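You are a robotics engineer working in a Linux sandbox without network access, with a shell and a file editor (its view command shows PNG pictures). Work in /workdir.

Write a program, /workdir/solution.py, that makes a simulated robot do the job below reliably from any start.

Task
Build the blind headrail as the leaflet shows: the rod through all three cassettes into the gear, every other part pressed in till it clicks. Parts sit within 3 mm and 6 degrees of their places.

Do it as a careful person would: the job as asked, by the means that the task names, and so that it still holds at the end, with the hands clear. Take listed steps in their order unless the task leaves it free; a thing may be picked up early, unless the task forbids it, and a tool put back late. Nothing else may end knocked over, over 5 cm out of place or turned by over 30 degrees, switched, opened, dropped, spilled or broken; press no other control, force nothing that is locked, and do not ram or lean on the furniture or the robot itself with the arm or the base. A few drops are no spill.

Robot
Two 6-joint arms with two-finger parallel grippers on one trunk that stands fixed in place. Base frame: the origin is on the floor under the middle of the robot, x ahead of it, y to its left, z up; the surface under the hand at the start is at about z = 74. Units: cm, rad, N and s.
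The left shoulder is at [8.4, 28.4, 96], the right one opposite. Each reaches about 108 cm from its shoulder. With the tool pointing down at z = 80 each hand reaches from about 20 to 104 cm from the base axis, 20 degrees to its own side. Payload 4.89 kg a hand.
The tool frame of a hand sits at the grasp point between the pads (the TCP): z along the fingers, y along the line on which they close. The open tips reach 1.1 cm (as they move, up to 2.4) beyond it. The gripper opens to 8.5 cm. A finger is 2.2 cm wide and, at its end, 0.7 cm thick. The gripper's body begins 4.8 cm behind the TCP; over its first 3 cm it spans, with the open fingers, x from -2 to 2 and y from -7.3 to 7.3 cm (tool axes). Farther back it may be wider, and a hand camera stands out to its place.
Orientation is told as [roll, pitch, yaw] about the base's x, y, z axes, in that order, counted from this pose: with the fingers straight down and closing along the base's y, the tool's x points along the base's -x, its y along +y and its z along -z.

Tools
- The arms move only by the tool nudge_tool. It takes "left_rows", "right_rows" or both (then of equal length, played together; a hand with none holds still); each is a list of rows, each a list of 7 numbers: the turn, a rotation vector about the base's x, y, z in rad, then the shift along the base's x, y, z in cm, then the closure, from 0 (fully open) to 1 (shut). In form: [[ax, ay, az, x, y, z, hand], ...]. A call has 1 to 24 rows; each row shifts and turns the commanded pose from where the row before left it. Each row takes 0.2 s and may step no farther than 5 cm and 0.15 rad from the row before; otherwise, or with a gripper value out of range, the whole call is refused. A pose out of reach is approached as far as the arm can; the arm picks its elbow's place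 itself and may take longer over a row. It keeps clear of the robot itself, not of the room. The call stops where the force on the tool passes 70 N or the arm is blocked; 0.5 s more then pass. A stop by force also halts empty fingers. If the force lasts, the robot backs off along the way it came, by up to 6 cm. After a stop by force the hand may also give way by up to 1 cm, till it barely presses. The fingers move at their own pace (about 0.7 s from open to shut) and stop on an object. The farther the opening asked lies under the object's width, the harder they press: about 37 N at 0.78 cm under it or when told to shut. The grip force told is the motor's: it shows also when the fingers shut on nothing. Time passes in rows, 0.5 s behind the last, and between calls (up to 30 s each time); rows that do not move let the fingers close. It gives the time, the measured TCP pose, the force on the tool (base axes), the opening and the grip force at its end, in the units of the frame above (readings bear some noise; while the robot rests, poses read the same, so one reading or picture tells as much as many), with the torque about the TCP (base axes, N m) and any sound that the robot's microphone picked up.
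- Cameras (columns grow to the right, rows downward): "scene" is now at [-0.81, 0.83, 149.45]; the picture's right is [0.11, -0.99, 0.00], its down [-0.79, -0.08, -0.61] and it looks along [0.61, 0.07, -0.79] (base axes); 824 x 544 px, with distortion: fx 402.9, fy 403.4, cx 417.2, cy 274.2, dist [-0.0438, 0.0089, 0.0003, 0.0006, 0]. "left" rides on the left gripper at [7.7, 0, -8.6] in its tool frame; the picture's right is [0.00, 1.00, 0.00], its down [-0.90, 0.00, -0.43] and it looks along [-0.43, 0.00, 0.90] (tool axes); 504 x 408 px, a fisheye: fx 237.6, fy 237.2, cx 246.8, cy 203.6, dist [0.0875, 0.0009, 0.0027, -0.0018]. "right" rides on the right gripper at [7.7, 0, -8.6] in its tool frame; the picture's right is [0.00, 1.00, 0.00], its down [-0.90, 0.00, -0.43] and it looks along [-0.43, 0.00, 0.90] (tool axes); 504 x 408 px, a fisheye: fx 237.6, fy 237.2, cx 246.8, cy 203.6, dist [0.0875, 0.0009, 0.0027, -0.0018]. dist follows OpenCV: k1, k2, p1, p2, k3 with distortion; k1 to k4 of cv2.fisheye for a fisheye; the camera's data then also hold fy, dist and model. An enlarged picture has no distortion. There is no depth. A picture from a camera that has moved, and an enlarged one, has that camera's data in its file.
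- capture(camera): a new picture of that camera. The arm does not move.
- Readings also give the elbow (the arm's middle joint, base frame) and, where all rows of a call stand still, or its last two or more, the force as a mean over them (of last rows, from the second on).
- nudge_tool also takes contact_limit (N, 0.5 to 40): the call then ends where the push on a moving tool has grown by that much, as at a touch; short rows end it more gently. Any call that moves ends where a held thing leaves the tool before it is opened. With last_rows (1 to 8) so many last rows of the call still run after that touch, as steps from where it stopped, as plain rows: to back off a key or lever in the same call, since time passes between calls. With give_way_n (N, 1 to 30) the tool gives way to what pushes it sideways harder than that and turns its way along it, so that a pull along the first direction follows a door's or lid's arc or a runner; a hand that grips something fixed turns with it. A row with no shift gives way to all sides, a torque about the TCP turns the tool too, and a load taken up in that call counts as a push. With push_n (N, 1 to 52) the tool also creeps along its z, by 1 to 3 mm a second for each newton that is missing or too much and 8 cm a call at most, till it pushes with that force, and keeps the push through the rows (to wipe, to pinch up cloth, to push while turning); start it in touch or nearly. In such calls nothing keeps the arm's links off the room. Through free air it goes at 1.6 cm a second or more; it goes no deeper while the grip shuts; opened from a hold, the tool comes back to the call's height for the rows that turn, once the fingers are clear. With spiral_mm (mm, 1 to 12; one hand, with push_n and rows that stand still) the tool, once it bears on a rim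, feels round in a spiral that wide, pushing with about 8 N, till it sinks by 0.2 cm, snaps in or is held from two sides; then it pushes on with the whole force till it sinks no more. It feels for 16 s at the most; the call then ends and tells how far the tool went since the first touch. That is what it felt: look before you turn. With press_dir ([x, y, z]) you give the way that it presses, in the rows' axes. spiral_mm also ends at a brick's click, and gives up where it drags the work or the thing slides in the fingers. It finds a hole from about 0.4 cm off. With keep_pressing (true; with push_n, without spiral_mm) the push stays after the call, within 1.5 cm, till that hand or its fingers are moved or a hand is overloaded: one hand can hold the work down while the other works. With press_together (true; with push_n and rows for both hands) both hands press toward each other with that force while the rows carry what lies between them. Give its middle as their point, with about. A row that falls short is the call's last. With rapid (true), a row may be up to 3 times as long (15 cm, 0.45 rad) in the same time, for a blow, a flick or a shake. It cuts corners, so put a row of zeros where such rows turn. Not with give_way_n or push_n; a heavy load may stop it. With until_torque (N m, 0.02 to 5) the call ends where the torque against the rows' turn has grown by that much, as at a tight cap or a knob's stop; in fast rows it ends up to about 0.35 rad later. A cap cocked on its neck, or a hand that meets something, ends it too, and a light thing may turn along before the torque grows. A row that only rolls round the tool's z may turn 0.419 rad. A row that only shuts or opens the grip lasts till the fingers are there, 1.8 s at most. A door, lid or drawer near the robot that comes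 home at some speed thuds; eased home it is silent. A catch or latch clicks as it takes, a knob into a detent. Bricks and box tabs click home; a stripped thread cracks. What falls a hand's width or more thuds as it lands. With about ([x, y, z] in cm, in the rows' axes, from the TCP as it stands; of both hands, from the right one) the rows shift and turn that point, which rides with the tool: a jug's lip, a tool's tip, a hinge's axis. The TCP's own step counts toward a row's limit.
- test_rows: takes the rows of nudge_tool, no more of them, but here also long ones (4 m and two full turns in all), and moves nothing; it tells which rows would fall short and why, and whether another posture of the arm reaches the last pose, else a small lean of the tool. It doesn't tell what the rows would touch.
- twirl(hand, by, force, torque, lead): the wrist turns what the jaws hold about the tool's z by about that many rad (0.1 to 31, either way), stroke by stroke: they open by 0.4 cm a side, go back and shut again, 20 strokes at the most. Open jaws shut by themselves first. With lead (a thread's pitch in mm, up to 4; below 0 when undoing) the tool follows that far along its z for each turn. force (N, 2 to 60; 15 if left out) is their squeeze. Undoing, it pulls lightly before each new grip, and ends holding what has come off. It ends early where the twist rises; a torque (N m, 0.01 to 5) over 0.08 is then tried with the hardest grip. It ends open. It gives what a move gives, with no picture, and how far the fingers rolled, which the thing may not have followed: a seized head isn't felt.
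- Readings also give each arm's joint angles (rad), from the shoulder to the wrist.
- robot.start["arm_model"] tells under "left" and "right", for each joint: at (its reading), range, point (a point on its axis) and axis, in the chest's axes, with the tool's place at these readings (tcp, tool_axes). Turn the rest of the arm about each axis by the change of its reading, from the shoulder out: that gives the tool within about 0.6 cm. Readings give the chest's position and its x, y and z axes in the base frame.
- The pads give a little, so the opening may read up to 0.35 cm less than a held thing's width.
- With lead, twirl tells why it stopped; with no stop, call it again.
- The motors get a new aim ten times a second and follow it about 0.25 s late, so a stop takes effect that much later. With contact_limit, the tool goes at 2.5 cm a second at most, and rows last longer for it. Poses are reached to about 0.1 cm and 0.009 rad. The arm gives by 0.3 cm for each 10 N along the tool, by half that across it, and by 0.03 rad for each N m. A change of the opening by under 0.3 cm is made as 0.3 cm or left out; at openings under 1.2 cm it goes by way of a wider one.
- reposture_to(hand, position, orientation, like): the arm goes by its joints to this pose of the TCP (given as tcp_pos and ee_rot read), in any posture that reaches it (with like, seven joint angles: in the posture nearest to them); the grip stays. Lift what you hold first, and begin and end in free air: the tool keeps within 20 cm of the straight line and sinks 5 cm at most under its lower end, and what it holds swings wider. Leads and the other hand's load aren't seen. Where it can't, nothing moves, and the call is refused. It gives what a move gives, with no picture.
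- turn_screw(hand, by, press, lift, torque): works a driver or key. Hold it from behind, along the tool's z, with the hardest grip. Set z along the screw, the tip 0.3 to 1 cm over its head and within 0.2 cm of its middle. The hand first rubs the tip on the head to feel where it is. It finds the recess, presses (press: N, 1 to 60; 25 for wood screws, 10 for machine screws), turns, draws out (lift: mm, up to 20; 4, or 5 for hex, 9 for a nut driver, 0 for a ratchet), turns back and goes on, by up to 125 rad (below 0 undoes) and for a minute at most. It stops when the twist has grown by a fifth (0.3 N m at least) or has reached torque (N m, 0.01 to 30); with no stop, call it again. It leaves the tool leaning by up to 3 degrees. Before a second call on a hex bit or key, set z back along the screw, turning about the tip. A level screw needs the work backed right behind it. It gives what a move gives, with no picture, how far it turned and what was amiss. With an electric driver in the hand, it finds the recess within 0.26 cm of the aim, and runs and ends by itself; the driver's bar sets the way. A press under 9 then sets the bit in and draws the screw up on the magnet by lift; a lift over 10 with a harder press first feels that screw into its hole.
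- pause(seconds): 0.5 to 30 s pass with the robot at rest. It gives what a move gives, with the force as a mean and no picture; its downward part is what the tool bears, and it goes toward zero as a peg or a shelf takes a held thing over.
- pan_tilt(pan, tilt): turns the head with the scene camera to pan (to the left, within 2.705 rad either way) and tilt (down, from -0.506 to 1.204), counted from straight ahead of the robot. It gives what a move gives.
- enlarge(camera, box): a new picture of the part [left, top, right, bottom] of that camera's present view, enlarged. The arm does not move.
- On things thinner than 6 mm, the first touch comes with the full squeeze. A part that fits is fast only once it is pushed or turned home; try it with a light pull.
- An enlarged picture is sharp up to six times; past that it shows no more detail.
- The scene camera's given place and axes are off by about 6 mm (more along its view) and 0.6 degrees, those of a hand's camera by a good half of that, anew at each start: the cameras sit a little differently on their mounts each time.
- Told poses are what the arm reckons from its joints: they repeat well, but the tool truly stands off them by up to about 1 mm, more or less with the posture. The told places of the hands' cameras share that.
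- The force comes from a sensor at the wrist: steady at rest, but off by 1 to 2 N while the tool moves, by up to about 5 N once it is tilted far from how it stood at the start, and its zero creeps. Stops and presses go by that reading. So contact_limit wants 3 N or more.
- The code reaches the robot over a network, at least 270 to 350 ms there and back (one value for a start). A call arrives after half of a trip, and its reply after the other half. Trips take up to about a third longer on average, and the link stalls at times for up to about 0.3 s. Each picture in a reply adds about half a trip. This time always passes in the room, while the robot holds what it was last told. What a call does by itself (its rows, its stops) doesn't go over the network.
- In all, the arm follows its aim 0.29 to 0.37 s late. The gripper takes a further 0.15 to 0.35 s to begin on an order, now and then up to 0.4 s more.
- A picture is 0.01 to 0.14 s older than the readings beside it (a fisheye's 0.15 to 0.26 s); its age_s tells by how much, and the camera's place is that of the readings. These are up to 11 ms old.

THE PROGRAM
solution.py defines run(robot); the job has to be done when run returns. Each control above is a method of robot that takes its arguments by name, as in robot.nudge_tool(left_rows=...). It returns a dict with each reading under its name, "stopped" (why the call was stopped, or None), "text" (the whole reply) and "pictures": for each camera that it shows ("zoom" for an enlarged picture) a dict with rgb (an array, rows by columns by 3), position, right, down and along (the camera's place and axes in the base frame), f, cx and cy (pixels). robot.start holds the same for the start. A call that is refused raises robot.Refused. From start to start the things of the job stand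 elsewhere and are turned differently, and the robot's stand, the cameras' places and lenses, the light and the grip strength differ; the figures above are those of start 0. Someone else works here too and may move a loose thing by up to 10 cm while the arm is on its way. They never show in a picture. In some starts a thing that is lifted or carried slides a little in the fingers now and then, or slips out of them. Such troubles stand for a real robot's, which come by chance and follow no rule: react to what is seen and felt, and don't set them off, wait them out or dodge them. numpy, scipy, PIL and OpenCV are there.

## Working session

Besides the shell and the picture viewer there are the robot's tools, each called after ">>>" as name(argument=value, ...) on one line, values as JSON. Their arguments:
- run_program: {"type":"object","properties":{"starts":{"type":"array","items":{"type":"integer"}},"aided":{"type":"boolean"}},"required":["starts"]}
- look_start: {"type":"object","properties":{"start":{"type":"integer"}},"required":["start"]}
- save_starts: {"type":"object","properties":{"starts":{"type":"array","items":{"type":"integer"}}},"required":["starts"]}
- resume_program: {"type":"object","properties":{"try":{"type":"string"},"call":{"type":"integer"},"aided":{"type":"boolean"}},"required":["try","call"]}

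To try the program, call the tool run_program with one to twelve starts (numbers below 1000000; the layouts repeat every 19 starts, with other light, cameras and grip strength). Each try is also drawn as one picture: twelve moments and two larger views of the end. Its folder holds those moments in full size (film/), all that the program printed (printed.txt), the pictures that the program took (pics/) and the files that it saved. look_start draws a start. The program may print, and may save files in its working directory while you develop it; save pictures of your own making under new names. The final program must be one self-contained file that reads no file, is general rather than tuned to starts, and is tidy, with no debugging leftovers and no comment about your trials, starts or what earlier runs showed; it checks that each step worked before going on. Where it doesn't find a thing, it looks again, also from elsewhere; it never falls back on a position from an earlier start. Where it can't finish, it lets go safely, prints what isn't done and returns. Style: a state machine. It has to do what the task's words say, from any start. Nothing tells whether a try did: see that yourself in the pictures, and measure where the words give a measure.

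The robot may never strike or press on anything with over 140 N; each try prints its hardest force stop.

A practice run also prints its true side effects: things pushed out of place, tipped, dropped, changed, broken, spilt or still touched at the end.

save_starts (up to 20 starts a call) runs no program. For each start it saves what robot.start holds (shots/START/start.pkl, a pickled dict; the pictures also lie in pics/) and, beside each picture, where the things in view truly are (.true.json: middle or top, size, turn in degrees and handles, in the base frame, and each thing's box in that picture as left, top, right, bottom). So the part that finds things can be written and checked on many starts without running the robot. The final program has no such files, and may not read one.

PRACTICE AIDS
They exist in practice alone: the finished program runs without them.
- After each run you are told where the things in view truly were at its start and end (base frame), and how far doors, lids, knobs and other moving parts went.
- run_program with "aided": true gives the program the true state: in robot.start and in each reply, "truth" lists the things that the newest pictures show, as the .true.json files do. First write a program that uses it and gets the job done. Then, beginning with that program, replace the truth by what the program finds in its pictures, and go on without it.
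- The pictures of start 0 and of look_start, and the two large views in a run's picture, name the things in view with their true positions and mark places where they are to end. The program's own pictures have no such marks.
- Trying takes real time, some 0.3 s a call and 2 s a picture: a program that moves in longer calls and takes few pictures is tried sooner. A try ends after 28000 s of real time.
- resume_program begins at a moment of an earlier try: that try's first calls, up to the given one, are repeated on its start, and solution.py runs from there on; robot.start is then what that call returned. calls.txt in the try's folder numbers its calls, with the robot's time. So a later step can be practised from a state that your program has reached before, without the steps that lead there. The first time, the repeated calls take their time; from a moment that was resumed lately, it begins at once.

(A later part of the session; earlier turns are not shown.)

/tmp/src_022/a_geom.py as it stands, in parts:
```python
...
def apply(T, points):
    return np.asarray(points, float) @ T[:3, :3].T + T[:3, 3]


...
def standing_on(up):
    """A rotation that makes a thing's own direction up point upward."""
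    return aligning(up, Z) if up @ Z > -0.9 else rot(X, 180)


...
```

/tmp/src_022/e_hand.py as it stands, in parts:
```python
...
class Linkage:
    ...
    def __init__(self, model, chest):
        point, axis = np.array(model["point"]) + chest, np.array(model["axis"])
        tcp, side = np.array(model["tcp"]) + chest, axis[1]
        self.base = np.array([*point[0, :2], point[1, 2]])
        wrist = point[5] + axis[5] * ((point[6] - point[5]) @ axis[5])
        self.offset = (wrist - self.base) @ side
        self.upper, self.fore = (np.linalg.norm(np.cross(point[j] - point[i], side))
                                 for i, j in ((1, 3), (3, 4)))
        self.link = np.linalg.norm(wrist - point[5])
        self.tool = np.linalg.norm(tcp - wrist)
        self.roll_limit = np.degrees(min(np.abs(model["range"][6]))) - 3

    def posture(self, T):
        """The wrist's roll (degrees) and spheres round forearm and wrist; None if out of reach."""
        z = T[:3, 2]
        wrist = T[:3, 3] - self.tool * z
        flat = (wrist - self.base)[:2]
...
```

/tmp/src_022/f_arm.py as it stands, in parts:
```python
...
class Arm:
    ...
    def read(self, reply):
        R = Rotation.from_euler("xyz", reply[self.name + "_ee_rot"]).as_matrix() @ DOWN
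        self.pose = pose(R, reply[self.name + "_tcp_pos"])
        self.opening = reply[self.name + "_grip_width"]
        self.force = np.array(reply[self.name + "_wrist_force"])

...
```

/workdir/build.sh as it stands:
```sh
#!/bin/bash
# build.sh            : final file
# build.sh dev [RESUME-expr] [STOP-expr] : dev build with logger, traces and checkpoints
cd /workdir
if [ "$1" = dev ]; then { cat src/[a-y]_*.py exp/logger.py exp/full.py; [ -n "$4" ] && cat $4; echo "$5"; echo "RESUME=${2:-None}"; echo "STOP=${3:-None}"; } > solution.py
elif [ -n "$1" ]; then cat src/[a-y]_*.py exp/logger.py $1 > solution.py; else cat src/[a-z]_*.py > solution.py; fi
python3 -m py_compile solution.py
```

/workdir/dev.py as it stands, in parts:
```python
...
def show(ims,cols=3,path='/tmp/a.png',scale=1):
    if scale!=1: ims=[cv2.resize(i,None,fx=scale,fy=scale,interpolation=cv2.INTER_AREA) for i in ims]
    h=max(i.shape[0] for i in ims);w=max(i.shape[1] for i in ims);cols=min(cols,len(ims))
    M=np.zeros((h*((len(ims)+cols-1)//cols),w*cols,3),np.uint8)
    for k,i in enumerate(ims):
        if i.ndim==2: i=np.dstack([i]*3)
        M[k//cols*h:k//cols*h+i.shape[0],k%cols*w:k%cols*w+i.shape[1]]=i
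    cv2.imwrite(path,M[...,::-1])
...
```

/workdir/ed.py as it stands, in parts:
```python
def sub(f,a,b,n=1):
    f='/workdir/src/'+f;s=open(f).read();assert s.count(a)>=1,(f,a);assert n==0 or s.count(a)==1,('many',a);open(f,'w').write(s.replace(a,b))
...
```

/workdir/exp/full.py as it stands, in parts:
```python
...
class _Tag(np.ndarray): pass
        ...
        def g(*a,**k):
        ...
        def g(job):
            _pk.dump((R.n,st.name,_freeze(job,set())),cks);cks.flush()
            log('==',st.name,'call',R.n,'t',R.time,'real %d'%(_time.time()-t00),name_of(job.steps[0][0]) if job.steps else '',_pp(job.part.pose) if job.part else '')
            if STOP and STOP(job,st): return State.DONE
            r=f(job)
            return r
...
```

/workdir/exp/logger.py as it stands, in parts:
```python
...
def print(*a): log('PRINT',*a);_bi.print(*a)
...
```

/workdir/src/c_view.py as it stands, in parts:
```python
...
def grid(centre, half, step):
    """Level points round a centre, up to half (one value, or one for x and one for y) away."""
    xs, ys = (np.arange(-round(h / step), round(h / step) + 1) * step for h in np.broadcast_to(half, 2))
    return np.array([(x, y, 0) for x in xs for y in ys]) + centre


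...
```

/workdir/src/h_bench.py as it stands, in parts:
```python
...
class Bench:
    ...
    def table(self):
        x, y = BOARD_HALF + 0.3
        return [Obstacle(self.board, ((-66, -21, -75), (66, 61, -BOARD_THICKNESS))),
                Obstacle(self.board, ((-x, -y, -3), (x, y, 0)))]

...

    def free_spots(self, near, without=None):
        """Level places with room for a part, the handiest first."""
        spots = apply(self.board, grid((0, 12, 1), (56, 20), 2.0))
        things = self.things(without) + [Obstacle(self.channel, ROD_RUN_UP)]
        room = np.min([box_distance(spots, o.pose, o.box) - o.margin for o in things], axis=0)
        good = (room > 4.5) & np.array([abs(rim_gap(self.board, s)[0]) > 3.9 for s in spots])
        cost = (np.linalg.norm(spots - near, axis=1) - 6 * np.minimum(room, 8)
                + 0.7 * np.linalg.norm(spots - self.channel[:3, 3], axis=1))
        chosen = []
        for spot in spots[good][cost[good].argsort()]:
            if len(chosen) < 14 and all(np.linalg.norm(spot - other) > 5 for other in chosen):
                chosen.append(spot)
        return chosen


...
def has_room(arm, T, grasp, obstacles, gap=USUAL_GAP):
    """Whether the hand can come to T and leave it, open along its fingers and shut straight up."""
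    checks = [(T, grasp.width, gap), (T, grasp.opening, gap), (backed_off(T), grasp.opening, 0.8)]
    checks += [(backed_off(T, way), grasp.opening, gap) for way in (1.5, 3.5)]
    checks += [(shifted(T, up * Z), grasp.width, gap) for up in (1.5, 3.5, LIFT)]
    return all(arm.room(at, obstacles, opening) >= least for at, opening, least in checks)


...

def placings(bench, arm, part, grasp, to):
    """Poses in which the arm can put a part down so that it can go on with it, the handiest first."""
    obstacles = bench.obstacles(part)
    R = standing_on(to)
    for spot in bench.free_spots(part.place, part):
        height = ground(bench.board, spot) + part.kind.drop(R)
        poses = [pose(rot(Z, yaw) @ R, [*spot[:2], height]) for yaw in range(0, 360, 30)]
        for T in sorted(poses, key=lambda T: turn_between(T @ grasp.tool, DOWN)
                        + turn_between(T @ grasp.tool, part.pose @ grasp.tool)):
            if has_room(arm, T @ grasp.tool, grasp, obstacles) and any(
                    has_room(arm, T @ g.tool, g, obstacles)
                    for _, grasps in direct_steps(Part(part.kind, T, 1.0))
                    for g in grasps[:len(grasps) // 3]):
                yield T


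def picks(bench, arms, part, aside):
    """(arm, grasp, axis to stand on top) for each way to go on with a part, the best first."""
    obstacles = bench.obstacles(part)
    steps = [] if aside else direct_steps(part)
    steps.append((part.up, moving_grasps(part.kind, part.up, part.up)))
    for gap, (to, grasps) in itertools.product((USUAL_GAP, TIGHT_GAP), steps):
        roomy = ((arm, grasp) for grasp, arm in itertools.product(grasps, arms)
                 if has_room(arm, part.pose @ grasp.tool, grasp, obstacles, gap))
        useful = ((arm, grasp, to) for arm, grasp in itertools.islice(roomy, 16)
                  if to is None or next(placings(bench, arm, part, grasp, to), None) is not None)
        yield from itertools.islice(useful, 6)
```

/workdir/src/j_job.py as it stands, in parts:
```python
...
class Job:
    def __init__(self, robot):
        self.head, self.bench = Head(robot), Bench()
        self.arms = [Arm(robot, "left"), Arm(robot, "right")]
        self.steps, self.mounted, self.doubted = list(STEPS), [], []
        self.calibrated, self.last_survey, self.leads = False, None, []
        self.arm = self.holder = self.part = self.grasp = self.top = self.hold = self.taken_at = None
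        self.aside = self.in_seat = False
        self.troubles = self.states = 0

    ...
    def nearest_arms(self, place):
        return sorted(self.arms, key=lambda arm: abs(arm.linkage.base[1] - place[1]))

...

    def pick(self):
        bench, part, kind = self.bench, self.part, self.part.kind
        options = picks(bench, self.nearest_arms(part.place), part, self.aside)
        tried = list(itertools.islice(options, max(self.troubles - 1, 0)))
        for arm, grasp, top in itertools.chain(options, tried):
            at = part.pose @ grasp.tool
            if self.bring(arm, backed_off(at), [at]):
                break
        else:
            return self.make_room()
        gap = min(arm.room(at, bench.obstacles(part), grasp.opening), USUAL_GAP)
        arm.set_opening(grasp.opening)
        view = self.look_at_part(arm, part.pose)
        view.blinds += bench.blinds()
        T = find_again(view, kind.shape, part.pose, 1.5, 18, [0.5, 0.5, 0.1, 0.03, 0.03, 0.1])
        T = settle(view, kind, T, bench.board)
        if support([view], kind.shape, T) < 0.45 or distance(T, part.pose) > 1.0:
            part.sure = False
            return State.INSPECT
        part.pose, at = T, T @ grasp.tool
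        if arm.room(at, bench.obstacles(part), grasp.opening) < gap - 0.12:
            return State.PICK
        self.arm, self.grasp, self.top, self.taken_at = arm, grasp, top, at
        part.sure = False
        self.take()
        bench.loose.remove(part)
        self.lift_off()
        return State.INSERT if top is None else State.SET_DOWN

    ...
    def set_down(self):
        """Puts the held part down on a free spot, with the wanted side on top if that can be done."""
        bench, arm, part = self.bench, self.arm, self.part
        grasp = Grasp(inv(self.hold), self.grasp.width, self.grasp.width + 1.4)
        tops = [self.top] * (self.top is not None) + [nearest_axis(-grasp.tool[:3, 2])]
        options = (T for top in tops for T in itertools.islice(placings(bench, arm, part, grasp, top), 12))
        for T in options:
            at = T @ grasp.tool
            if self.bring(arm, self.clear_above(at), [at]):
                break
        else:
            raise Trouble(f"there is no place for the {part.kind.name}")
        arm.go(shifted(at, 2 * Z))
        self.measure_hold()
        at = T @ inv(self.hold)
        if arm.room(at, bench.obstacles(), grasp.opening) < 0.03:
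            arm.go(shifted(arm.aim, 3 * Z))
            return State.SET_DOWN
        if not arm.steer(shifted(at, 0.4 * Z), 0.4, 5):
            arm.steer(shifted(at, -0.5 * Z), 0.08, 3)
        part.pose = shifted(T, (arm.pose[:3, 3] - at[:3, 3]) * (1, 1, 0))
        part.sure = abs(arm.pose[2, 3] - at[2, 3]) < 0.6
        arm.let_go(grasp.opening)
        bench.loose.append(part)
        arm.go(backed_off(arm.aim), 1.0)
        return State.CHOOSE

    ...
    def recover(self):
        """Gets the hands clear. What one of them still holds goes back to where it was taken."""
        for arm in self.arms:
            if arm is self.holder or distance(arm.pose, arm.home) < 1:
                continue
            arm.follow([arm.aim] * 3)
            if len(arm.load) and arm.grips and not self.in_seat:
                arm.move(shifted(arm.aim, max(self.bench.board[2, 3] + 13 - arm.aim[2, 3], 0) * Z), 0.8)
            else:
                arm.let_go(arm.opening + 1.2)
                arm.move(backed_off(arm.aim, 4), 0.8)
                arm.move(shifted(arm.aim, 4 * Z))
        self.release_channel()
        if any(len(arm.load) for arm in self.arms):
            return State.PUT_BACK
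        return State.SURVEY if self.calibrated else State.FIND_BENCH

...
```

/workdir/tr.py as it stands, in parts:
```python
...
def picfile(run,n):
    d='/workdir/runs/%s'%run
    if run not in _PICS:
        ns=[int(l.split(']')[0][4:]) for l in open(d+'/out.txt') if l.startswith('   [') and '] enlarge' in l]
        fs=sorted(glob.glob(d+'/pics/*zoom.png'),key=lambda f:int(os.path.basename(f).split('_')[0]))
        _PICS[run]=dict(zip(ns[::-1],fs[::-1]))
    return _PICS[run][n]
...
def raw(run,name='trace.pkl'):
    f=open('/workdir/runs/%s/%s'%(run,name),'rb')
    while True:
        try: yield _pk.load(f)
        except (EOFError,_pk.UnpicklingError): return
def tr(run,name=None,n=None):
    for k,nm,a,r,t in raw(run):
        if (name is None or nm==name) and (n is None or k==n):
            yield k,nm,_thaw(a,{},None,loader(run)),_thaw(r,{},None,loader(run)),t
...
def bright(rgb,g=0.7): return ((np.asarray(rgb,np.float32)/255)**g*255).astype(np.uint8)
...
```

```bash
cd /workdir; cat > /tmp/e9.py <<'E'
exec(open('/workdir/ed.py').read())
sub('e_hand.py','''        self.roll_limit = np.degrees(min(np.abs(model["range"][6]))) - 3
''','''        self.roll_limit = np.degrees(min(np.abs(model["range"][6]))) - 3

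    def covers(self, places):
        """Whether the hand can work from above at places on the table."""
        return np.linalg.norm((places - self.base)[..., :2], axis=-1) < self.upper + self.fore + self.link - 5
''')
sub('h_bench.py','''    def free_spots(self, near, without=None):
        """Level places with room for a part, the handiest first."""
        spots = apply(self.board, grid((0, 12, 1), (56, 20), 2.0))
''','''    def free_spots(self, near, without, arms):
        """Level places with room for a part, within the reach of these arms, the handiest first."""
        spots = apply(self.board, grid((0, 12, 1), (56, 20), 2.0))
        spots = spots[np.all([arm.linkage.covers(spots) for arm in arms], axis=0)]
''')
sub('h_bench.py','''def placings(bench, arm, part, grasp, to):
    """Poses in which the arm can put a part down so that it can go on with it, the handiest first."""
    obstacles = bench.obstacles(part)
    R = standing_on(to)
    for spot in bench.free_spots(part.place, part):
''','''def placings(bench, arm, fitters, part, grasp, to):
    """Poses in which the arm can put a part down so that one of fitters can go on with it."""
    obstacles, R = bench.obstacles(part), standing_on(to)
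    taker = arm if arm in fitters else fitters[0]
    for spot in bench.free_spots(part.place, part, (arm, taker)):
''')
sub('h_bench.py','has_room(arm, T @ g.tool, g, obstacles)','has_room(taker, T @ g.tool, g, obstacles)')
sub('h_bench.py','''def picks(bench, arms, part, aside):
    """(arm, grasp, axis to stand on top) for each way to go on with a part, the best first."""
''','''def picks(bench, arms, fitters, part, aside):
    """(arm, grasp, axis to stand on top) for each way to go on with a part, the best first.

    fitters: the arms that reach the part's seat. aside: the part is only to be put out of the way."""
''')
sub('h_bench.py','itertools.product(grasps, arms)','itertools.product(grasps, fitters if to is None else arms)')
sub('h_bench.py','next(placings(bench, arm, part, grasp, to), None)','next(placings(bench, arm, fitters, part, grasp, to), None)')
sub('j_job.py','''        options = picks(bench, self.nearest_arms(part.place), part, self.aside)
        tried = list(itertools.islice(options, max(self.troubles - 1, 0)))
''','''        options = picks(bench, self.nearest_arms(part.place), self.fitters(), part, self.aside)
        tried = list(itertools.islice(options, self.skips))
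''')
sub('j_job.py','''        self.arm, self.grasp, self.top, self.taken_at = arm, grasp, top, at
''','''        self.arm, self.grasp, self.top, self.taken_at, self.skips = arm, grasp, top, at, 0
''')
sub('j_job.py','''        options = (T for top in tops for T in itertools.islice(placings(bench, arm, part, grasp, top), 12))
''','''        options = (T for top in tops
                   for T in itertools.islice(placings(bench, arm, self.fitters(), part, grasp, top), 12))
''')
sub('j_job.py','''    def pick(self):
''','''    def fitters(self):
        """The arms that could take the chosen part to its seat, the one nearest to the part first."""
        arms = self.nearest_arms(self.part.place)
        if self.aside:
            return arms
        seat = (self.bench.channel @ self.seat()[0])[:3, 3]
        return [arm for arm in arms if arm.linkage.covers(seat)] or self.nearest_arms(seat)[:1]

    def pick(self):
''')
sub('j_job.py','self.troubles = self.states = 0','self.troubles = self.states = self.skips = 0')
sub('j_job.py','''        for arm in self.arms:
            if arm is self.holder or''','''        self.skips = (self.troubles - 1) % 8
        for arm in self.arms:
            if arm is self.holder or''')
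E
python3 /tmp/e9.py; ./build.sh; grep -v '^   \[' runs/024_start103/out.txt | cut -c1-200 | awk '/RECOVER call 910/,/RECOVER call 1035/' | head -90
```

```text
== RECOVER call 910 t 1754.3 real 1681 clip [51.61 49.   75.68] x[0.38 0.93 0.  ] z[-0. -0.  1.]
== SURVEY call 914 t 1762.3 real 1685 clip [51.61 49.   75.68] x[0.38 0.93 0.  ] z[-0. -0.  1.]
  > changes 0.3s [[(58.7), (5.9)], [(55.3), (8.5)], [(49.9), (46.1)], [(63.3), (4.3)], [(55.4), (3.0)], [(59.0), (2.0)]]
  > find_parts 5.9s []
== CHOOSE call 923 t 1766.5 real 1705 clip [51.61 49.   75.68] x[0.38 0.93 0.  ] z[-0. -0.  1.]
== FOLLOW_LEAD call 923 t 1766.5 real 1705 clip [51.61 49.   75.68] x[0.38 0.93 0.  ] z[-0. -0.  1.]
  > find_near 0.3s clip 90 [0.48, 0.5, 0.42, 0.15]
  > find_near 8.5s clip 4320 [0.74, 0.73, 0.73, 0.51]
  > way_up 0.0s clip sure inf sup 0.74 [57.17  3.37 81.38] x[ 1.    0.01 -0.03] z[ 0.01 -1.   -0.  ] TRUE d=[-0.23 -2.33  2.58] yaw -112.0 tilt 147
  > find_near 0.1s clip 90 []
  > find_near 7.9s clip 4320 [0.51, 0.51, 0.46, 0.43]
  > way_up 0.0s clip sure inf sup 0.56 [57.14  5.97 75.63] x[0.4  0.92 0.01] z[ 0.12 -0.04 -0.99] TRUE d=[-0.26  0.27 -3.17] yaw -112.0 tilt 147
  > find_near 0.3s clip 90 [0.55, 0.46, 0.41, 0.0]
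  > find_near 8.4s clip 4320 [0.6, 0.51, 0.5, 0.47]
== CHOOSE call 932 t 1809.0 real 1769 clip [51.61 49.   75.68] x[0.38 0.93 0.  ] z[-0. -0.  1.]
== FOLLOW_LEAD call 932 t 1809.0 real 1769 clip [51.61 49.   75.68] x[0.38 0.93 0.  ] z[-0. -0.  1.]
  > find_near 0.2s clip 90 [0.42, 0.41, 0.4, 0.38]
  > find_near 9.1s clip 4320 [0.78, 0.63, 0.75, 0.61]
  > way_up 0.0s clip sure inf sup 0.78 [56.69 11.73 81.02] x[-0.96  0.01 -0.27] z[-0.01  1.    0.08] TRUE d=[-0.71  6.03  2.22] yaw -112.0 tilt 147
  > find_near 0.2s clip 90 [0.33, 0.0, 0.24]
  > find_near 9.0s clip 4320 [0.48, 0.47, 0.38, 0.31]
  > find_near 0.2s clip 90 [0.03, 0.03]
  > find_near 8.6s clip 4320 [0.38, 0.31, 0.22, 0.29]
== CHOOSE call 941 t 1851.0 real 1843 clip [51.61 49.   75.68] x[0.38 0.93 0.  ] z[-0. -0.  1.]
== FOLLOW_LEAD call 941 t 1851.0 real 1843 clip [51.61 49.   75.68] x[0.38 0.93 0.  ] z[-0. -0.  1.]
  > find_near 0.2s clip 90 [0.45, 0.45, 0.32, 0.23]
  > find_near 8.2s clip 4320 [0.54, 0.53, 0.52, 0.45]
  > way_up 0.0s clip sure inf sup 0.54 [46.59 48.81 76.34] x[0.   0.23 0.97] z[-0.    0.97 -0.23] TRUE d=[-10.01  30.21  -1.16] yaw 90.0 tilt 0
  > find_near 0.7s clip 270 [0.33, 0.35, 0.26, 0.2]
  > find_near 9.0s clip 4320 [0.47, 0.46, 0.41, 0.39]
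  > find_near 0.7s clip 270 []
  > find_near 10.1s clip 4320 [0.33, 0.31, 0.32, 0.33]
== CHOOSE call 951 t 1896.1 real 1908 clip [51.61 49.   75.68] x[0.38 0.93 0.  ] z[-0. -0.  1.]
== FOLLOW_LEAD call 951 t 1896.1 real 1908 clip [51.61 49.   75.68] x[0.38 0.93 0.  ] z[-0. -0.  1.]
  > find_near 0.2s clip 90 [0.48, 0.43, 0.42, 0.41]
  > find_near 8.5s clip 4320 [0.46, 0.46, 0.51, 0.45]
  > find_near 0.2s clip 90 []
  > find_near 9.0s clip 4320 [0.17, 0.13]
  > find_near 0.3s clip 90 [0.31]
  > find_near 9.0s clip 4320 [0.66, 0.64, 0.52, 0.53]
== SURVEY call 960 t 1941.8 real 1979 clip [51.61 49.   75.68] x[0.38 0.93 0.  ] z[-0. -0.  1.]
  > find_parts 6.2s []
== CHOOSE call 969 t 1956.6 real 2003 clip [51.61 49.   75.68] x[0.38 0.93 0.  ] z[-0. -0.  1.]
== SWEEP call 969 t 1956.6 real 2003 clip [51.61 49.   75.68] x[0.38 0.93 0.  ] z[-0. -0.  1.]
  > find_parts 10.4s [('clip', 0.66, 'd=[-18.32   6.76  -2.13'), ('clip', 0.63, 'd=[ 0.25 -0.41 -3.1 ] y')]
== CHOOSE call 972 t 1972.5 real 2023 clip [51.61 49.   75.68] x[0.38 0.93 0.  ] z[-0. -0.  1.]
== INSPECT call 972 t 1972.5 real 2023 clip [38.28 25.36 75.37] x[-0.45 -0.01  0.89] z[0.25 0.96 0.14]
  > find_near 0.3s clip 270 []
  > find_near 6.0s clip 4320 [0.51, 0.5, 0.5, 0.49]
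  > way_up 0.0s clip sure inf sup 0.51 [37.31 23.33 75.84] x[-0.82 -0.    0.57] z[-0.56 -0.14 -0.82] TRUE d=[-19.29   4.73  -1.66] yaw 90.0 tilt 0
  > find_near 0.5s clip 270 [0.44, 0.39, 0.31]
  > find_near 6.6s clip 4320 [0.67, 0.65, 0.59, 0.53]
  > way_up 0.0s clip sure inf sup 0.51 [36.99 20.61 74.96] x[-0.82 -0.    0.58] z[-0.58  0.01 -0.82] TRUE d=[-19.61   2.01  -2.54] yaw 90.0 tilt 0
  > find_near 0.5s clip 270 [0.59, 0.52, 0.52, 0.46]
  > find_near 6.6s clip 4320 [0.58, 0.53, 0.52, 0.43]
PRINT INSPECT: no clip shows where one was seen
== RECOVER call 983 t 2021.5 real 2077 clip [38.28 25.36 75.37] x[-0.45 -0.01  0.89] z[0.25 0.96 0.14]
== SURVEY call 987 t 2037.8 real 2084 clip [38.28 25.36 75.37] x[-0.45 -0.01  0.89] z[0.25 0.96 0.14]
  > changes 0.4s []
  > find_parts 5.6s []
== CHOOSE call 996 t 2041.3 real 2103 clip [38.28 25.36 75.37] x[-0.45 -0.01  0.89] z[0.25 0.96 0.14]
== SWEEP call 996 t 2041.3 real 2103 clip [38.28 25.36 75.37] x[-0.45 -0.01  0.89] z[0.25 0.96 0.14]
  > find_parts 8.2s [('clip', 0.65, 'd=[-18.3    6.76  -2.13'), ('clip', 0.63, 'd=[ 0.28 -0.41 -3.1 ] y'), ('clip', 0.55, 'd=[ 2.69  5.04 -0.63] y'), ('clip', 0.53, 'd=[ 1.67  1.36 -1.93] y')]
== CHOOSE call 999 t 2056.8 real 2125 clip [38.28 25.36 75.37] x[-0.45 -0.01  0.89] z[0.25 0.96 0.14]
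== INSPECT call 999 t 2056.8 real 2125 clip [57.68  5.29 75.7 ] x[ 0.65  0.76 -0.  ] z[ 0. -0. -1.]
  > find_near 0.2s clip 90 [0.6, 0.45, 0.09]
  > find_near 4.9s clip 4320 [0.59, 0.59, 0.53, 0.5]
  > way_up 0.0s clip sure inf sup 0.61 [56.58  6.18 76.52] x[0.23 0.97 0.04] z[ 0.97 -0.22 -0.1 ] TRUE d=[-0.82  0.48 -2.28] yaw -112.0 tilt 147
  > find_near 0.2s clip 90 [0.0, 0.04]
  > find_near 6.6s clip 4320 [0.71, 0.57, 0.6, 0.55]
  > find_near 0.2s clip 90 [0.14, 0.09]
  > find_near 6.2s clip 4320 [0.36, 0.3, 0.2]
PRINT INSPECT: no clip shows where one was seen
== RECOVER call 1009 t 2094.4 real 2173 clip [57.68  5.29 75.7 ] x[ 0.65  0.76 -0.  ] z[ 0. -0. -1.]
== SURVEY call 1013 t 2110.0 real 2179 clip [57.68  5.29 75.7 ] x[ 0.65  0.76 -0.  ] z[ 0. -0. -1.]
  > changes 0.4s []
  > find_parts 5.5s []
== CHOOSE call 1022 t 2114.5 real 2194 clip [57.68  5.29 75.7 ] x[ 0.65  0.76 -0.  ] z[ 0. -0. -1.]
== SWEEP call 1022 t 2114.5 real 2194 clip [57.68  5.29 75.7 ] x[ 0.65  0.76 -0.  ] z[ 0. -0. -1.]
  > find_parts 8.2s [('clip', 0.62, 'd=[-18.27   6.73  -2.11'), ('clip', 0.62, 'd=[ 0.9   2.93 -0.63] y'), ('clip', 0.62, 'd=[ 0.29 -0.39 -3.1 ] y')]
== CHOOSE call 1025 t 2129.6 real 2209 clip [57.68  5.29 75.7 ] x[ 0.65  0.76 -0.  ] z[ 0. -0. -1.]
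== INSPECT call 1025 t 2129.6 real 2209 clip [57.5  21.53 76.87] x[-0.07 -1.   -0.  ] z[-1.    0.07 -0.  ]
  > find_near 0.2s clip 90 [0.56, 0.37]
  > find_near 6.0s clip 4320 [0.53, 0.46, 0.46, 0.42]
  > way_up 0.0s clip sure inf sup 0.56 [56.53 20.38 76.65] x[-1.   -0.06  0.07] z[-0.05  1.    0.04] TRUE d=[-0.07  1.78 -0.85] yaw 90.0 tilt 0
  > find_near 0.2s clip 90 [0.37, 0.0, 0.0]
  > find_near 6.2s clip 4320 [0.62, 0.44, 0.52, 0.0]
  > find_near 0.2s clip 90 [0.0, 0.0, 0.0, 0.0]
  > find_near 6.4s clip 4320 [0.52, 0.44, 0.47, 0.42]
  > way_up 0.0s clip sure inf sup 0.53 [56.5  20.38 76.65] x[-1.   -0.02  0.09] z[-0.02  1.    0.06] TRUE d=[-0.1   1.78 -0.85] yaw 90.0 tilt 0
```

```bash
cd /workdir; grep -v '^   \[' runs/024_start108/out.txt | cut -c1-200 | awk '/RECOVER call 517/,/RECOVER call 596/' | head -60; cat > /tmp/t22.py <<'E'
exec(open('/workdir/tr.py').read())
ims=[]
for run,a,b in (('024_start103',923,932),('024_start108',530,539)):
    ns=sorted({k for k,nm,*_ in raw(run) if nm=='find_near' and a<=k<=b})
    print(run,ns)
    for n in ns[:3]: ims.append(cv2.resize(bright(cv2.imread(picfile(run,n))[...,::-1]),(420,380)))
    ims+= [np.zeros((380,420,3),np.uint8)]*(3-len(ns[:3]))
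show(ims,3)
E
python3 /tmp/t22.py
```

```text
== RECOVER call 517 t 1036.2 real 999 cassette [ 57.34 -27.06  77.02] x[ 0.87  0.5  -0.  ] z[0. 0. 1.]
== SURVEY call 521 t 1044.0 real 1003 cassette [ 57.34 -27.06  77.02] x[ 0.87  0.5  -0.  ] z[0. 0. 1.]
  > find_rod 0.1s TRUE d=[0.04 0.02 0.01] yaw -90.0 tilt 0
  > changes 0.3s [[(47.4), (-8.2)], [(43.2), (-7.2)], [(49.1), (-11.7)], [(48.2), (-4.5)], [(36.8), (-42.4)], [(51.9), (-9.1)]]
  > find_parts 1.5s []
== CHOOSE call 530 t 1048.0 real 1014 cassette [ 57.34 -27.06  77.02] x[ 0.87  0.5  -0.  ] z[0. 0. 1.]
== FOLLOW_LEAD call 530 t 1048.0 real 1014 cassette [ 57.34 -27.06  77.02] x[ 0.87  0.5  -0.  ] z[0. 0. 1.]
  > find_near 0.2s cassette 90 [0.48, 0.42, 0.4, 0.38]
  > find_near 7.7s cassette 4320 [0.51, 0.4, 0.39, 0.39]
  > way_up 0.0s cassette sure 16 sup 0.52 [45.32 -8.11 77.49] x[-0.71  0.71  0.02] z[ 0.16  0.18 -0.97] TRUE d=[-0.78  0.29 -2.61] yaw -49.0 tilt 41
  > find_near 0.2s cassette 90 []
  > find_near 8.3s cassette 4320 [0.62, 0.5, 0.58, 0.64]
  > find_near 0.2s cassette 90 []
  > find_near 8.1s cassette 4320 [0.81, 0.72, 0.62, 0.7]
== CHOOSE call 539 t 1086.0 real 1059 cassette [ 57.34 -27.06  77.02] x[ 0.87  0.5  -0.  ] z[0. 0. 1.]
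== FOLLOW_LEAD call 539 t 1086.0 real 1059 cassette [ 57.34 -27.06  77.02] x[ 0.87  0.5  -0.  ] z[0. 0. 1.]
  > find_near 0.3s cassette 90 [0.38, 0.26]
  > find_near 8.5s cassette 4320 [0.42, 0.38, 0.31, 0.32]
  > find_near 0.2s cassette 90 []
  > find_near 8.4s cassette 4320 [0.61, 0.64, 0.53, 0.53]
  > find_near 0.2s cassette 90 []
  > find_near 10.0s cassette 4320 [0.62, 0.6, 0.56, 0.55]
== CHOOSE call 548 t 1126.6 real 1109 cassette [ 57.34 -27.06  77.02] x[ 0.87  0.5  -0.  ] z[0. 0. 1.]
== FOLLOW_LEAD call 548 t 1126.6 real 1109 cassette [ 57.34 -27.06  77.02] x[ 0.87  0.5  -0.  ] z[0. 0. 1.]
  > find_near 0.2s cassette 90 [0.48, 0.35]
  > find_near 8.4s cassette 4320 [0.52, 0.53, 0.34, 0.34]
  > way_up 0.0s cassette sure 21 sup 0.57 [45.17 -7.86 77.14] x[-0.67  0.73  0.14] z[ 0.12  0.3  -0.95] TRUE d=[-0.93  0.54 -2.96] yaw -49.0 tilt 41
  > find_near 0.2s cassette 90 []
  > find_near 8.4s cassette 4320 [0.61, 0.61, 0.6, 0.6]
  > find_near 0.2s cassette 90 []
  > find_near 9.3s cassette 4320 [0.63, 0.63, 0.63, 0.54]
== CHOOSE call 557 t 1168.8 real 1158 cassette [ 57.34 -27.06  77.02] x[ 0.87  0.5  -0.  ] z[0. 0. 1.]
== FOLLOW_LEAD call 557 t 1168.8 real 1158 cassette [ 57.34 -27.06  77.02] x[ 0.87  0.5  -0.  ] z[0. 0. 1.]
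  > find_near 0.2s cassette 90 []
  > find_near 6.8s cassette 4320 []
  > find_near 0.1s cassette 90 []
  > find_near 6.4s cassette 4320 [0.49, 0.48, 0.45, 0.44]
  > find_near 0.2s cassette 90 []
  > find_near 9.3s cassette 4320 []
== SURVEY call 566 t 1206.3 real 1201 cassette [ 57.34 -27.06  77.02] x[ 0.87  0.5  -0.  ] z[0. 0. 1.]
  > find_rod 0.2s TRUE d=[0.04 0.02 0.01] yaw -90.0 tilt 0
  > find_parts 1.7s []
== CHOOSE call 575 t 1221.6 real 1216 cassette [ 57.34 -27.06  77.02] x[ 0.87  0.5  -0.  ] z[0. 0. 1.]
== SWEEP call 575 t 1221.6 real 1216 cassette [ 57.34 -27.06  77.02] x[ 0.87  0.5  -0.  ] z[0. 0. 1.]
  > find_parts 0.2s []
  > find_parts 0.1s []
  > find_parts 0.2s [('cassette', 0.5, 'd=[-1.03 -0.2  -3.1 ] y')]
== CHOOSE call 586 t 1245.2 real 1228 cassette [ 57.34 -27.06  77.02] x[ 0.87  0.5  -0.  ] z[0. 0. 1.]
== INSPECT call 586 t 1245.2 real 1228 cassette [45.07 -8.6  77.  ] x[-0.67  0.74  0.  ] z[-0.  0. -1.]
  > find_near 0.1s cassette 90 []
  > find_near 5.7s cassette 4320 [0.84, 0.84, 0.84, 0.84]
  > way_up 0.0s cassette sure 0 sup 0.84 [46.13 -8.11 80.14] x[-0.11  0.99  0.11] z[-0.66  0.01 -0.75] TRUE d=[0.03 0.29 0.04] yaw -49.0 tilt 41
  > find_near 0.1s cassette 90 []
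  > find_near 5.5s cassette 4320 []
  > find_near 0.2s cassette 90 []
  > find_near 5.4s cassette 4320 [0.36, 0.25]
PRINT INSPECT: no cassette shows where one was seen
== RECOVER call 596 t 1274.7 real 1262 cassette [45.07 -8.6  77.  ] x[-0.67  0.74  0.  ] z[-0.  0. -1.]
024_start103 [926, 929, 932]
024_start108 [533, 536, 539]
```

View /tmp/a.png

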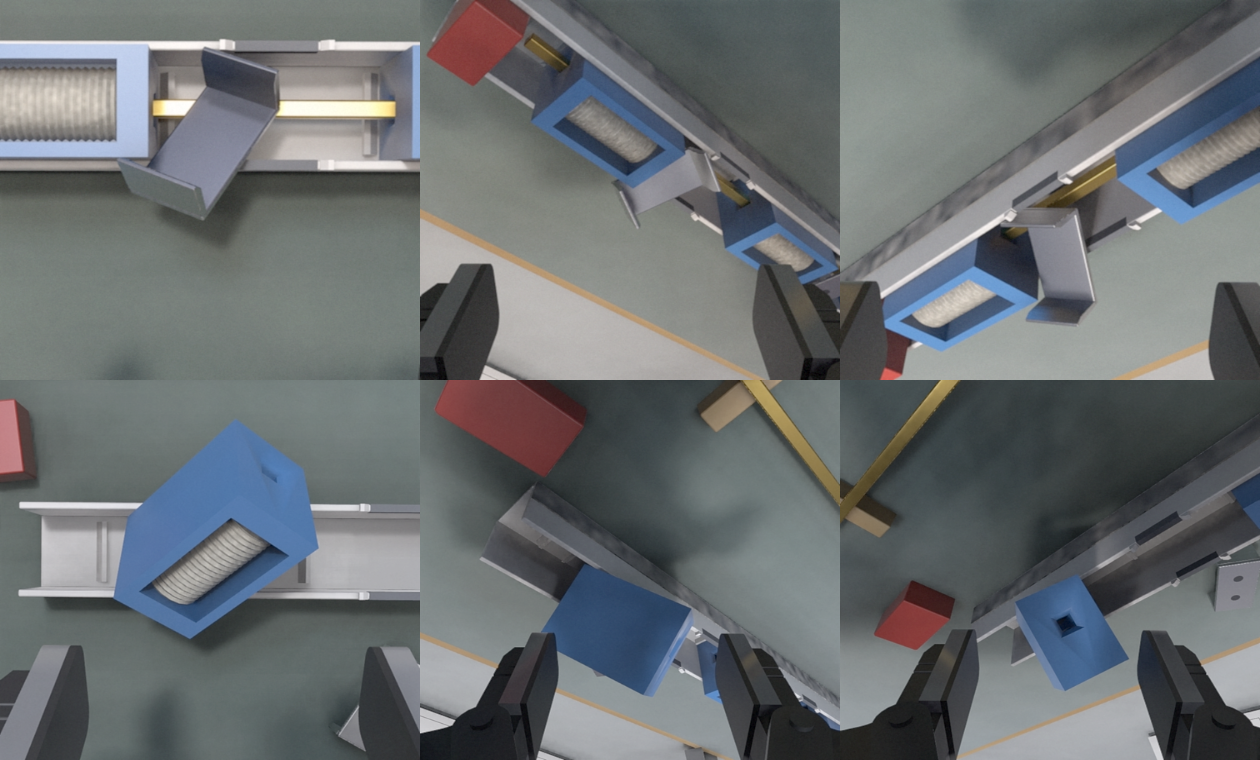

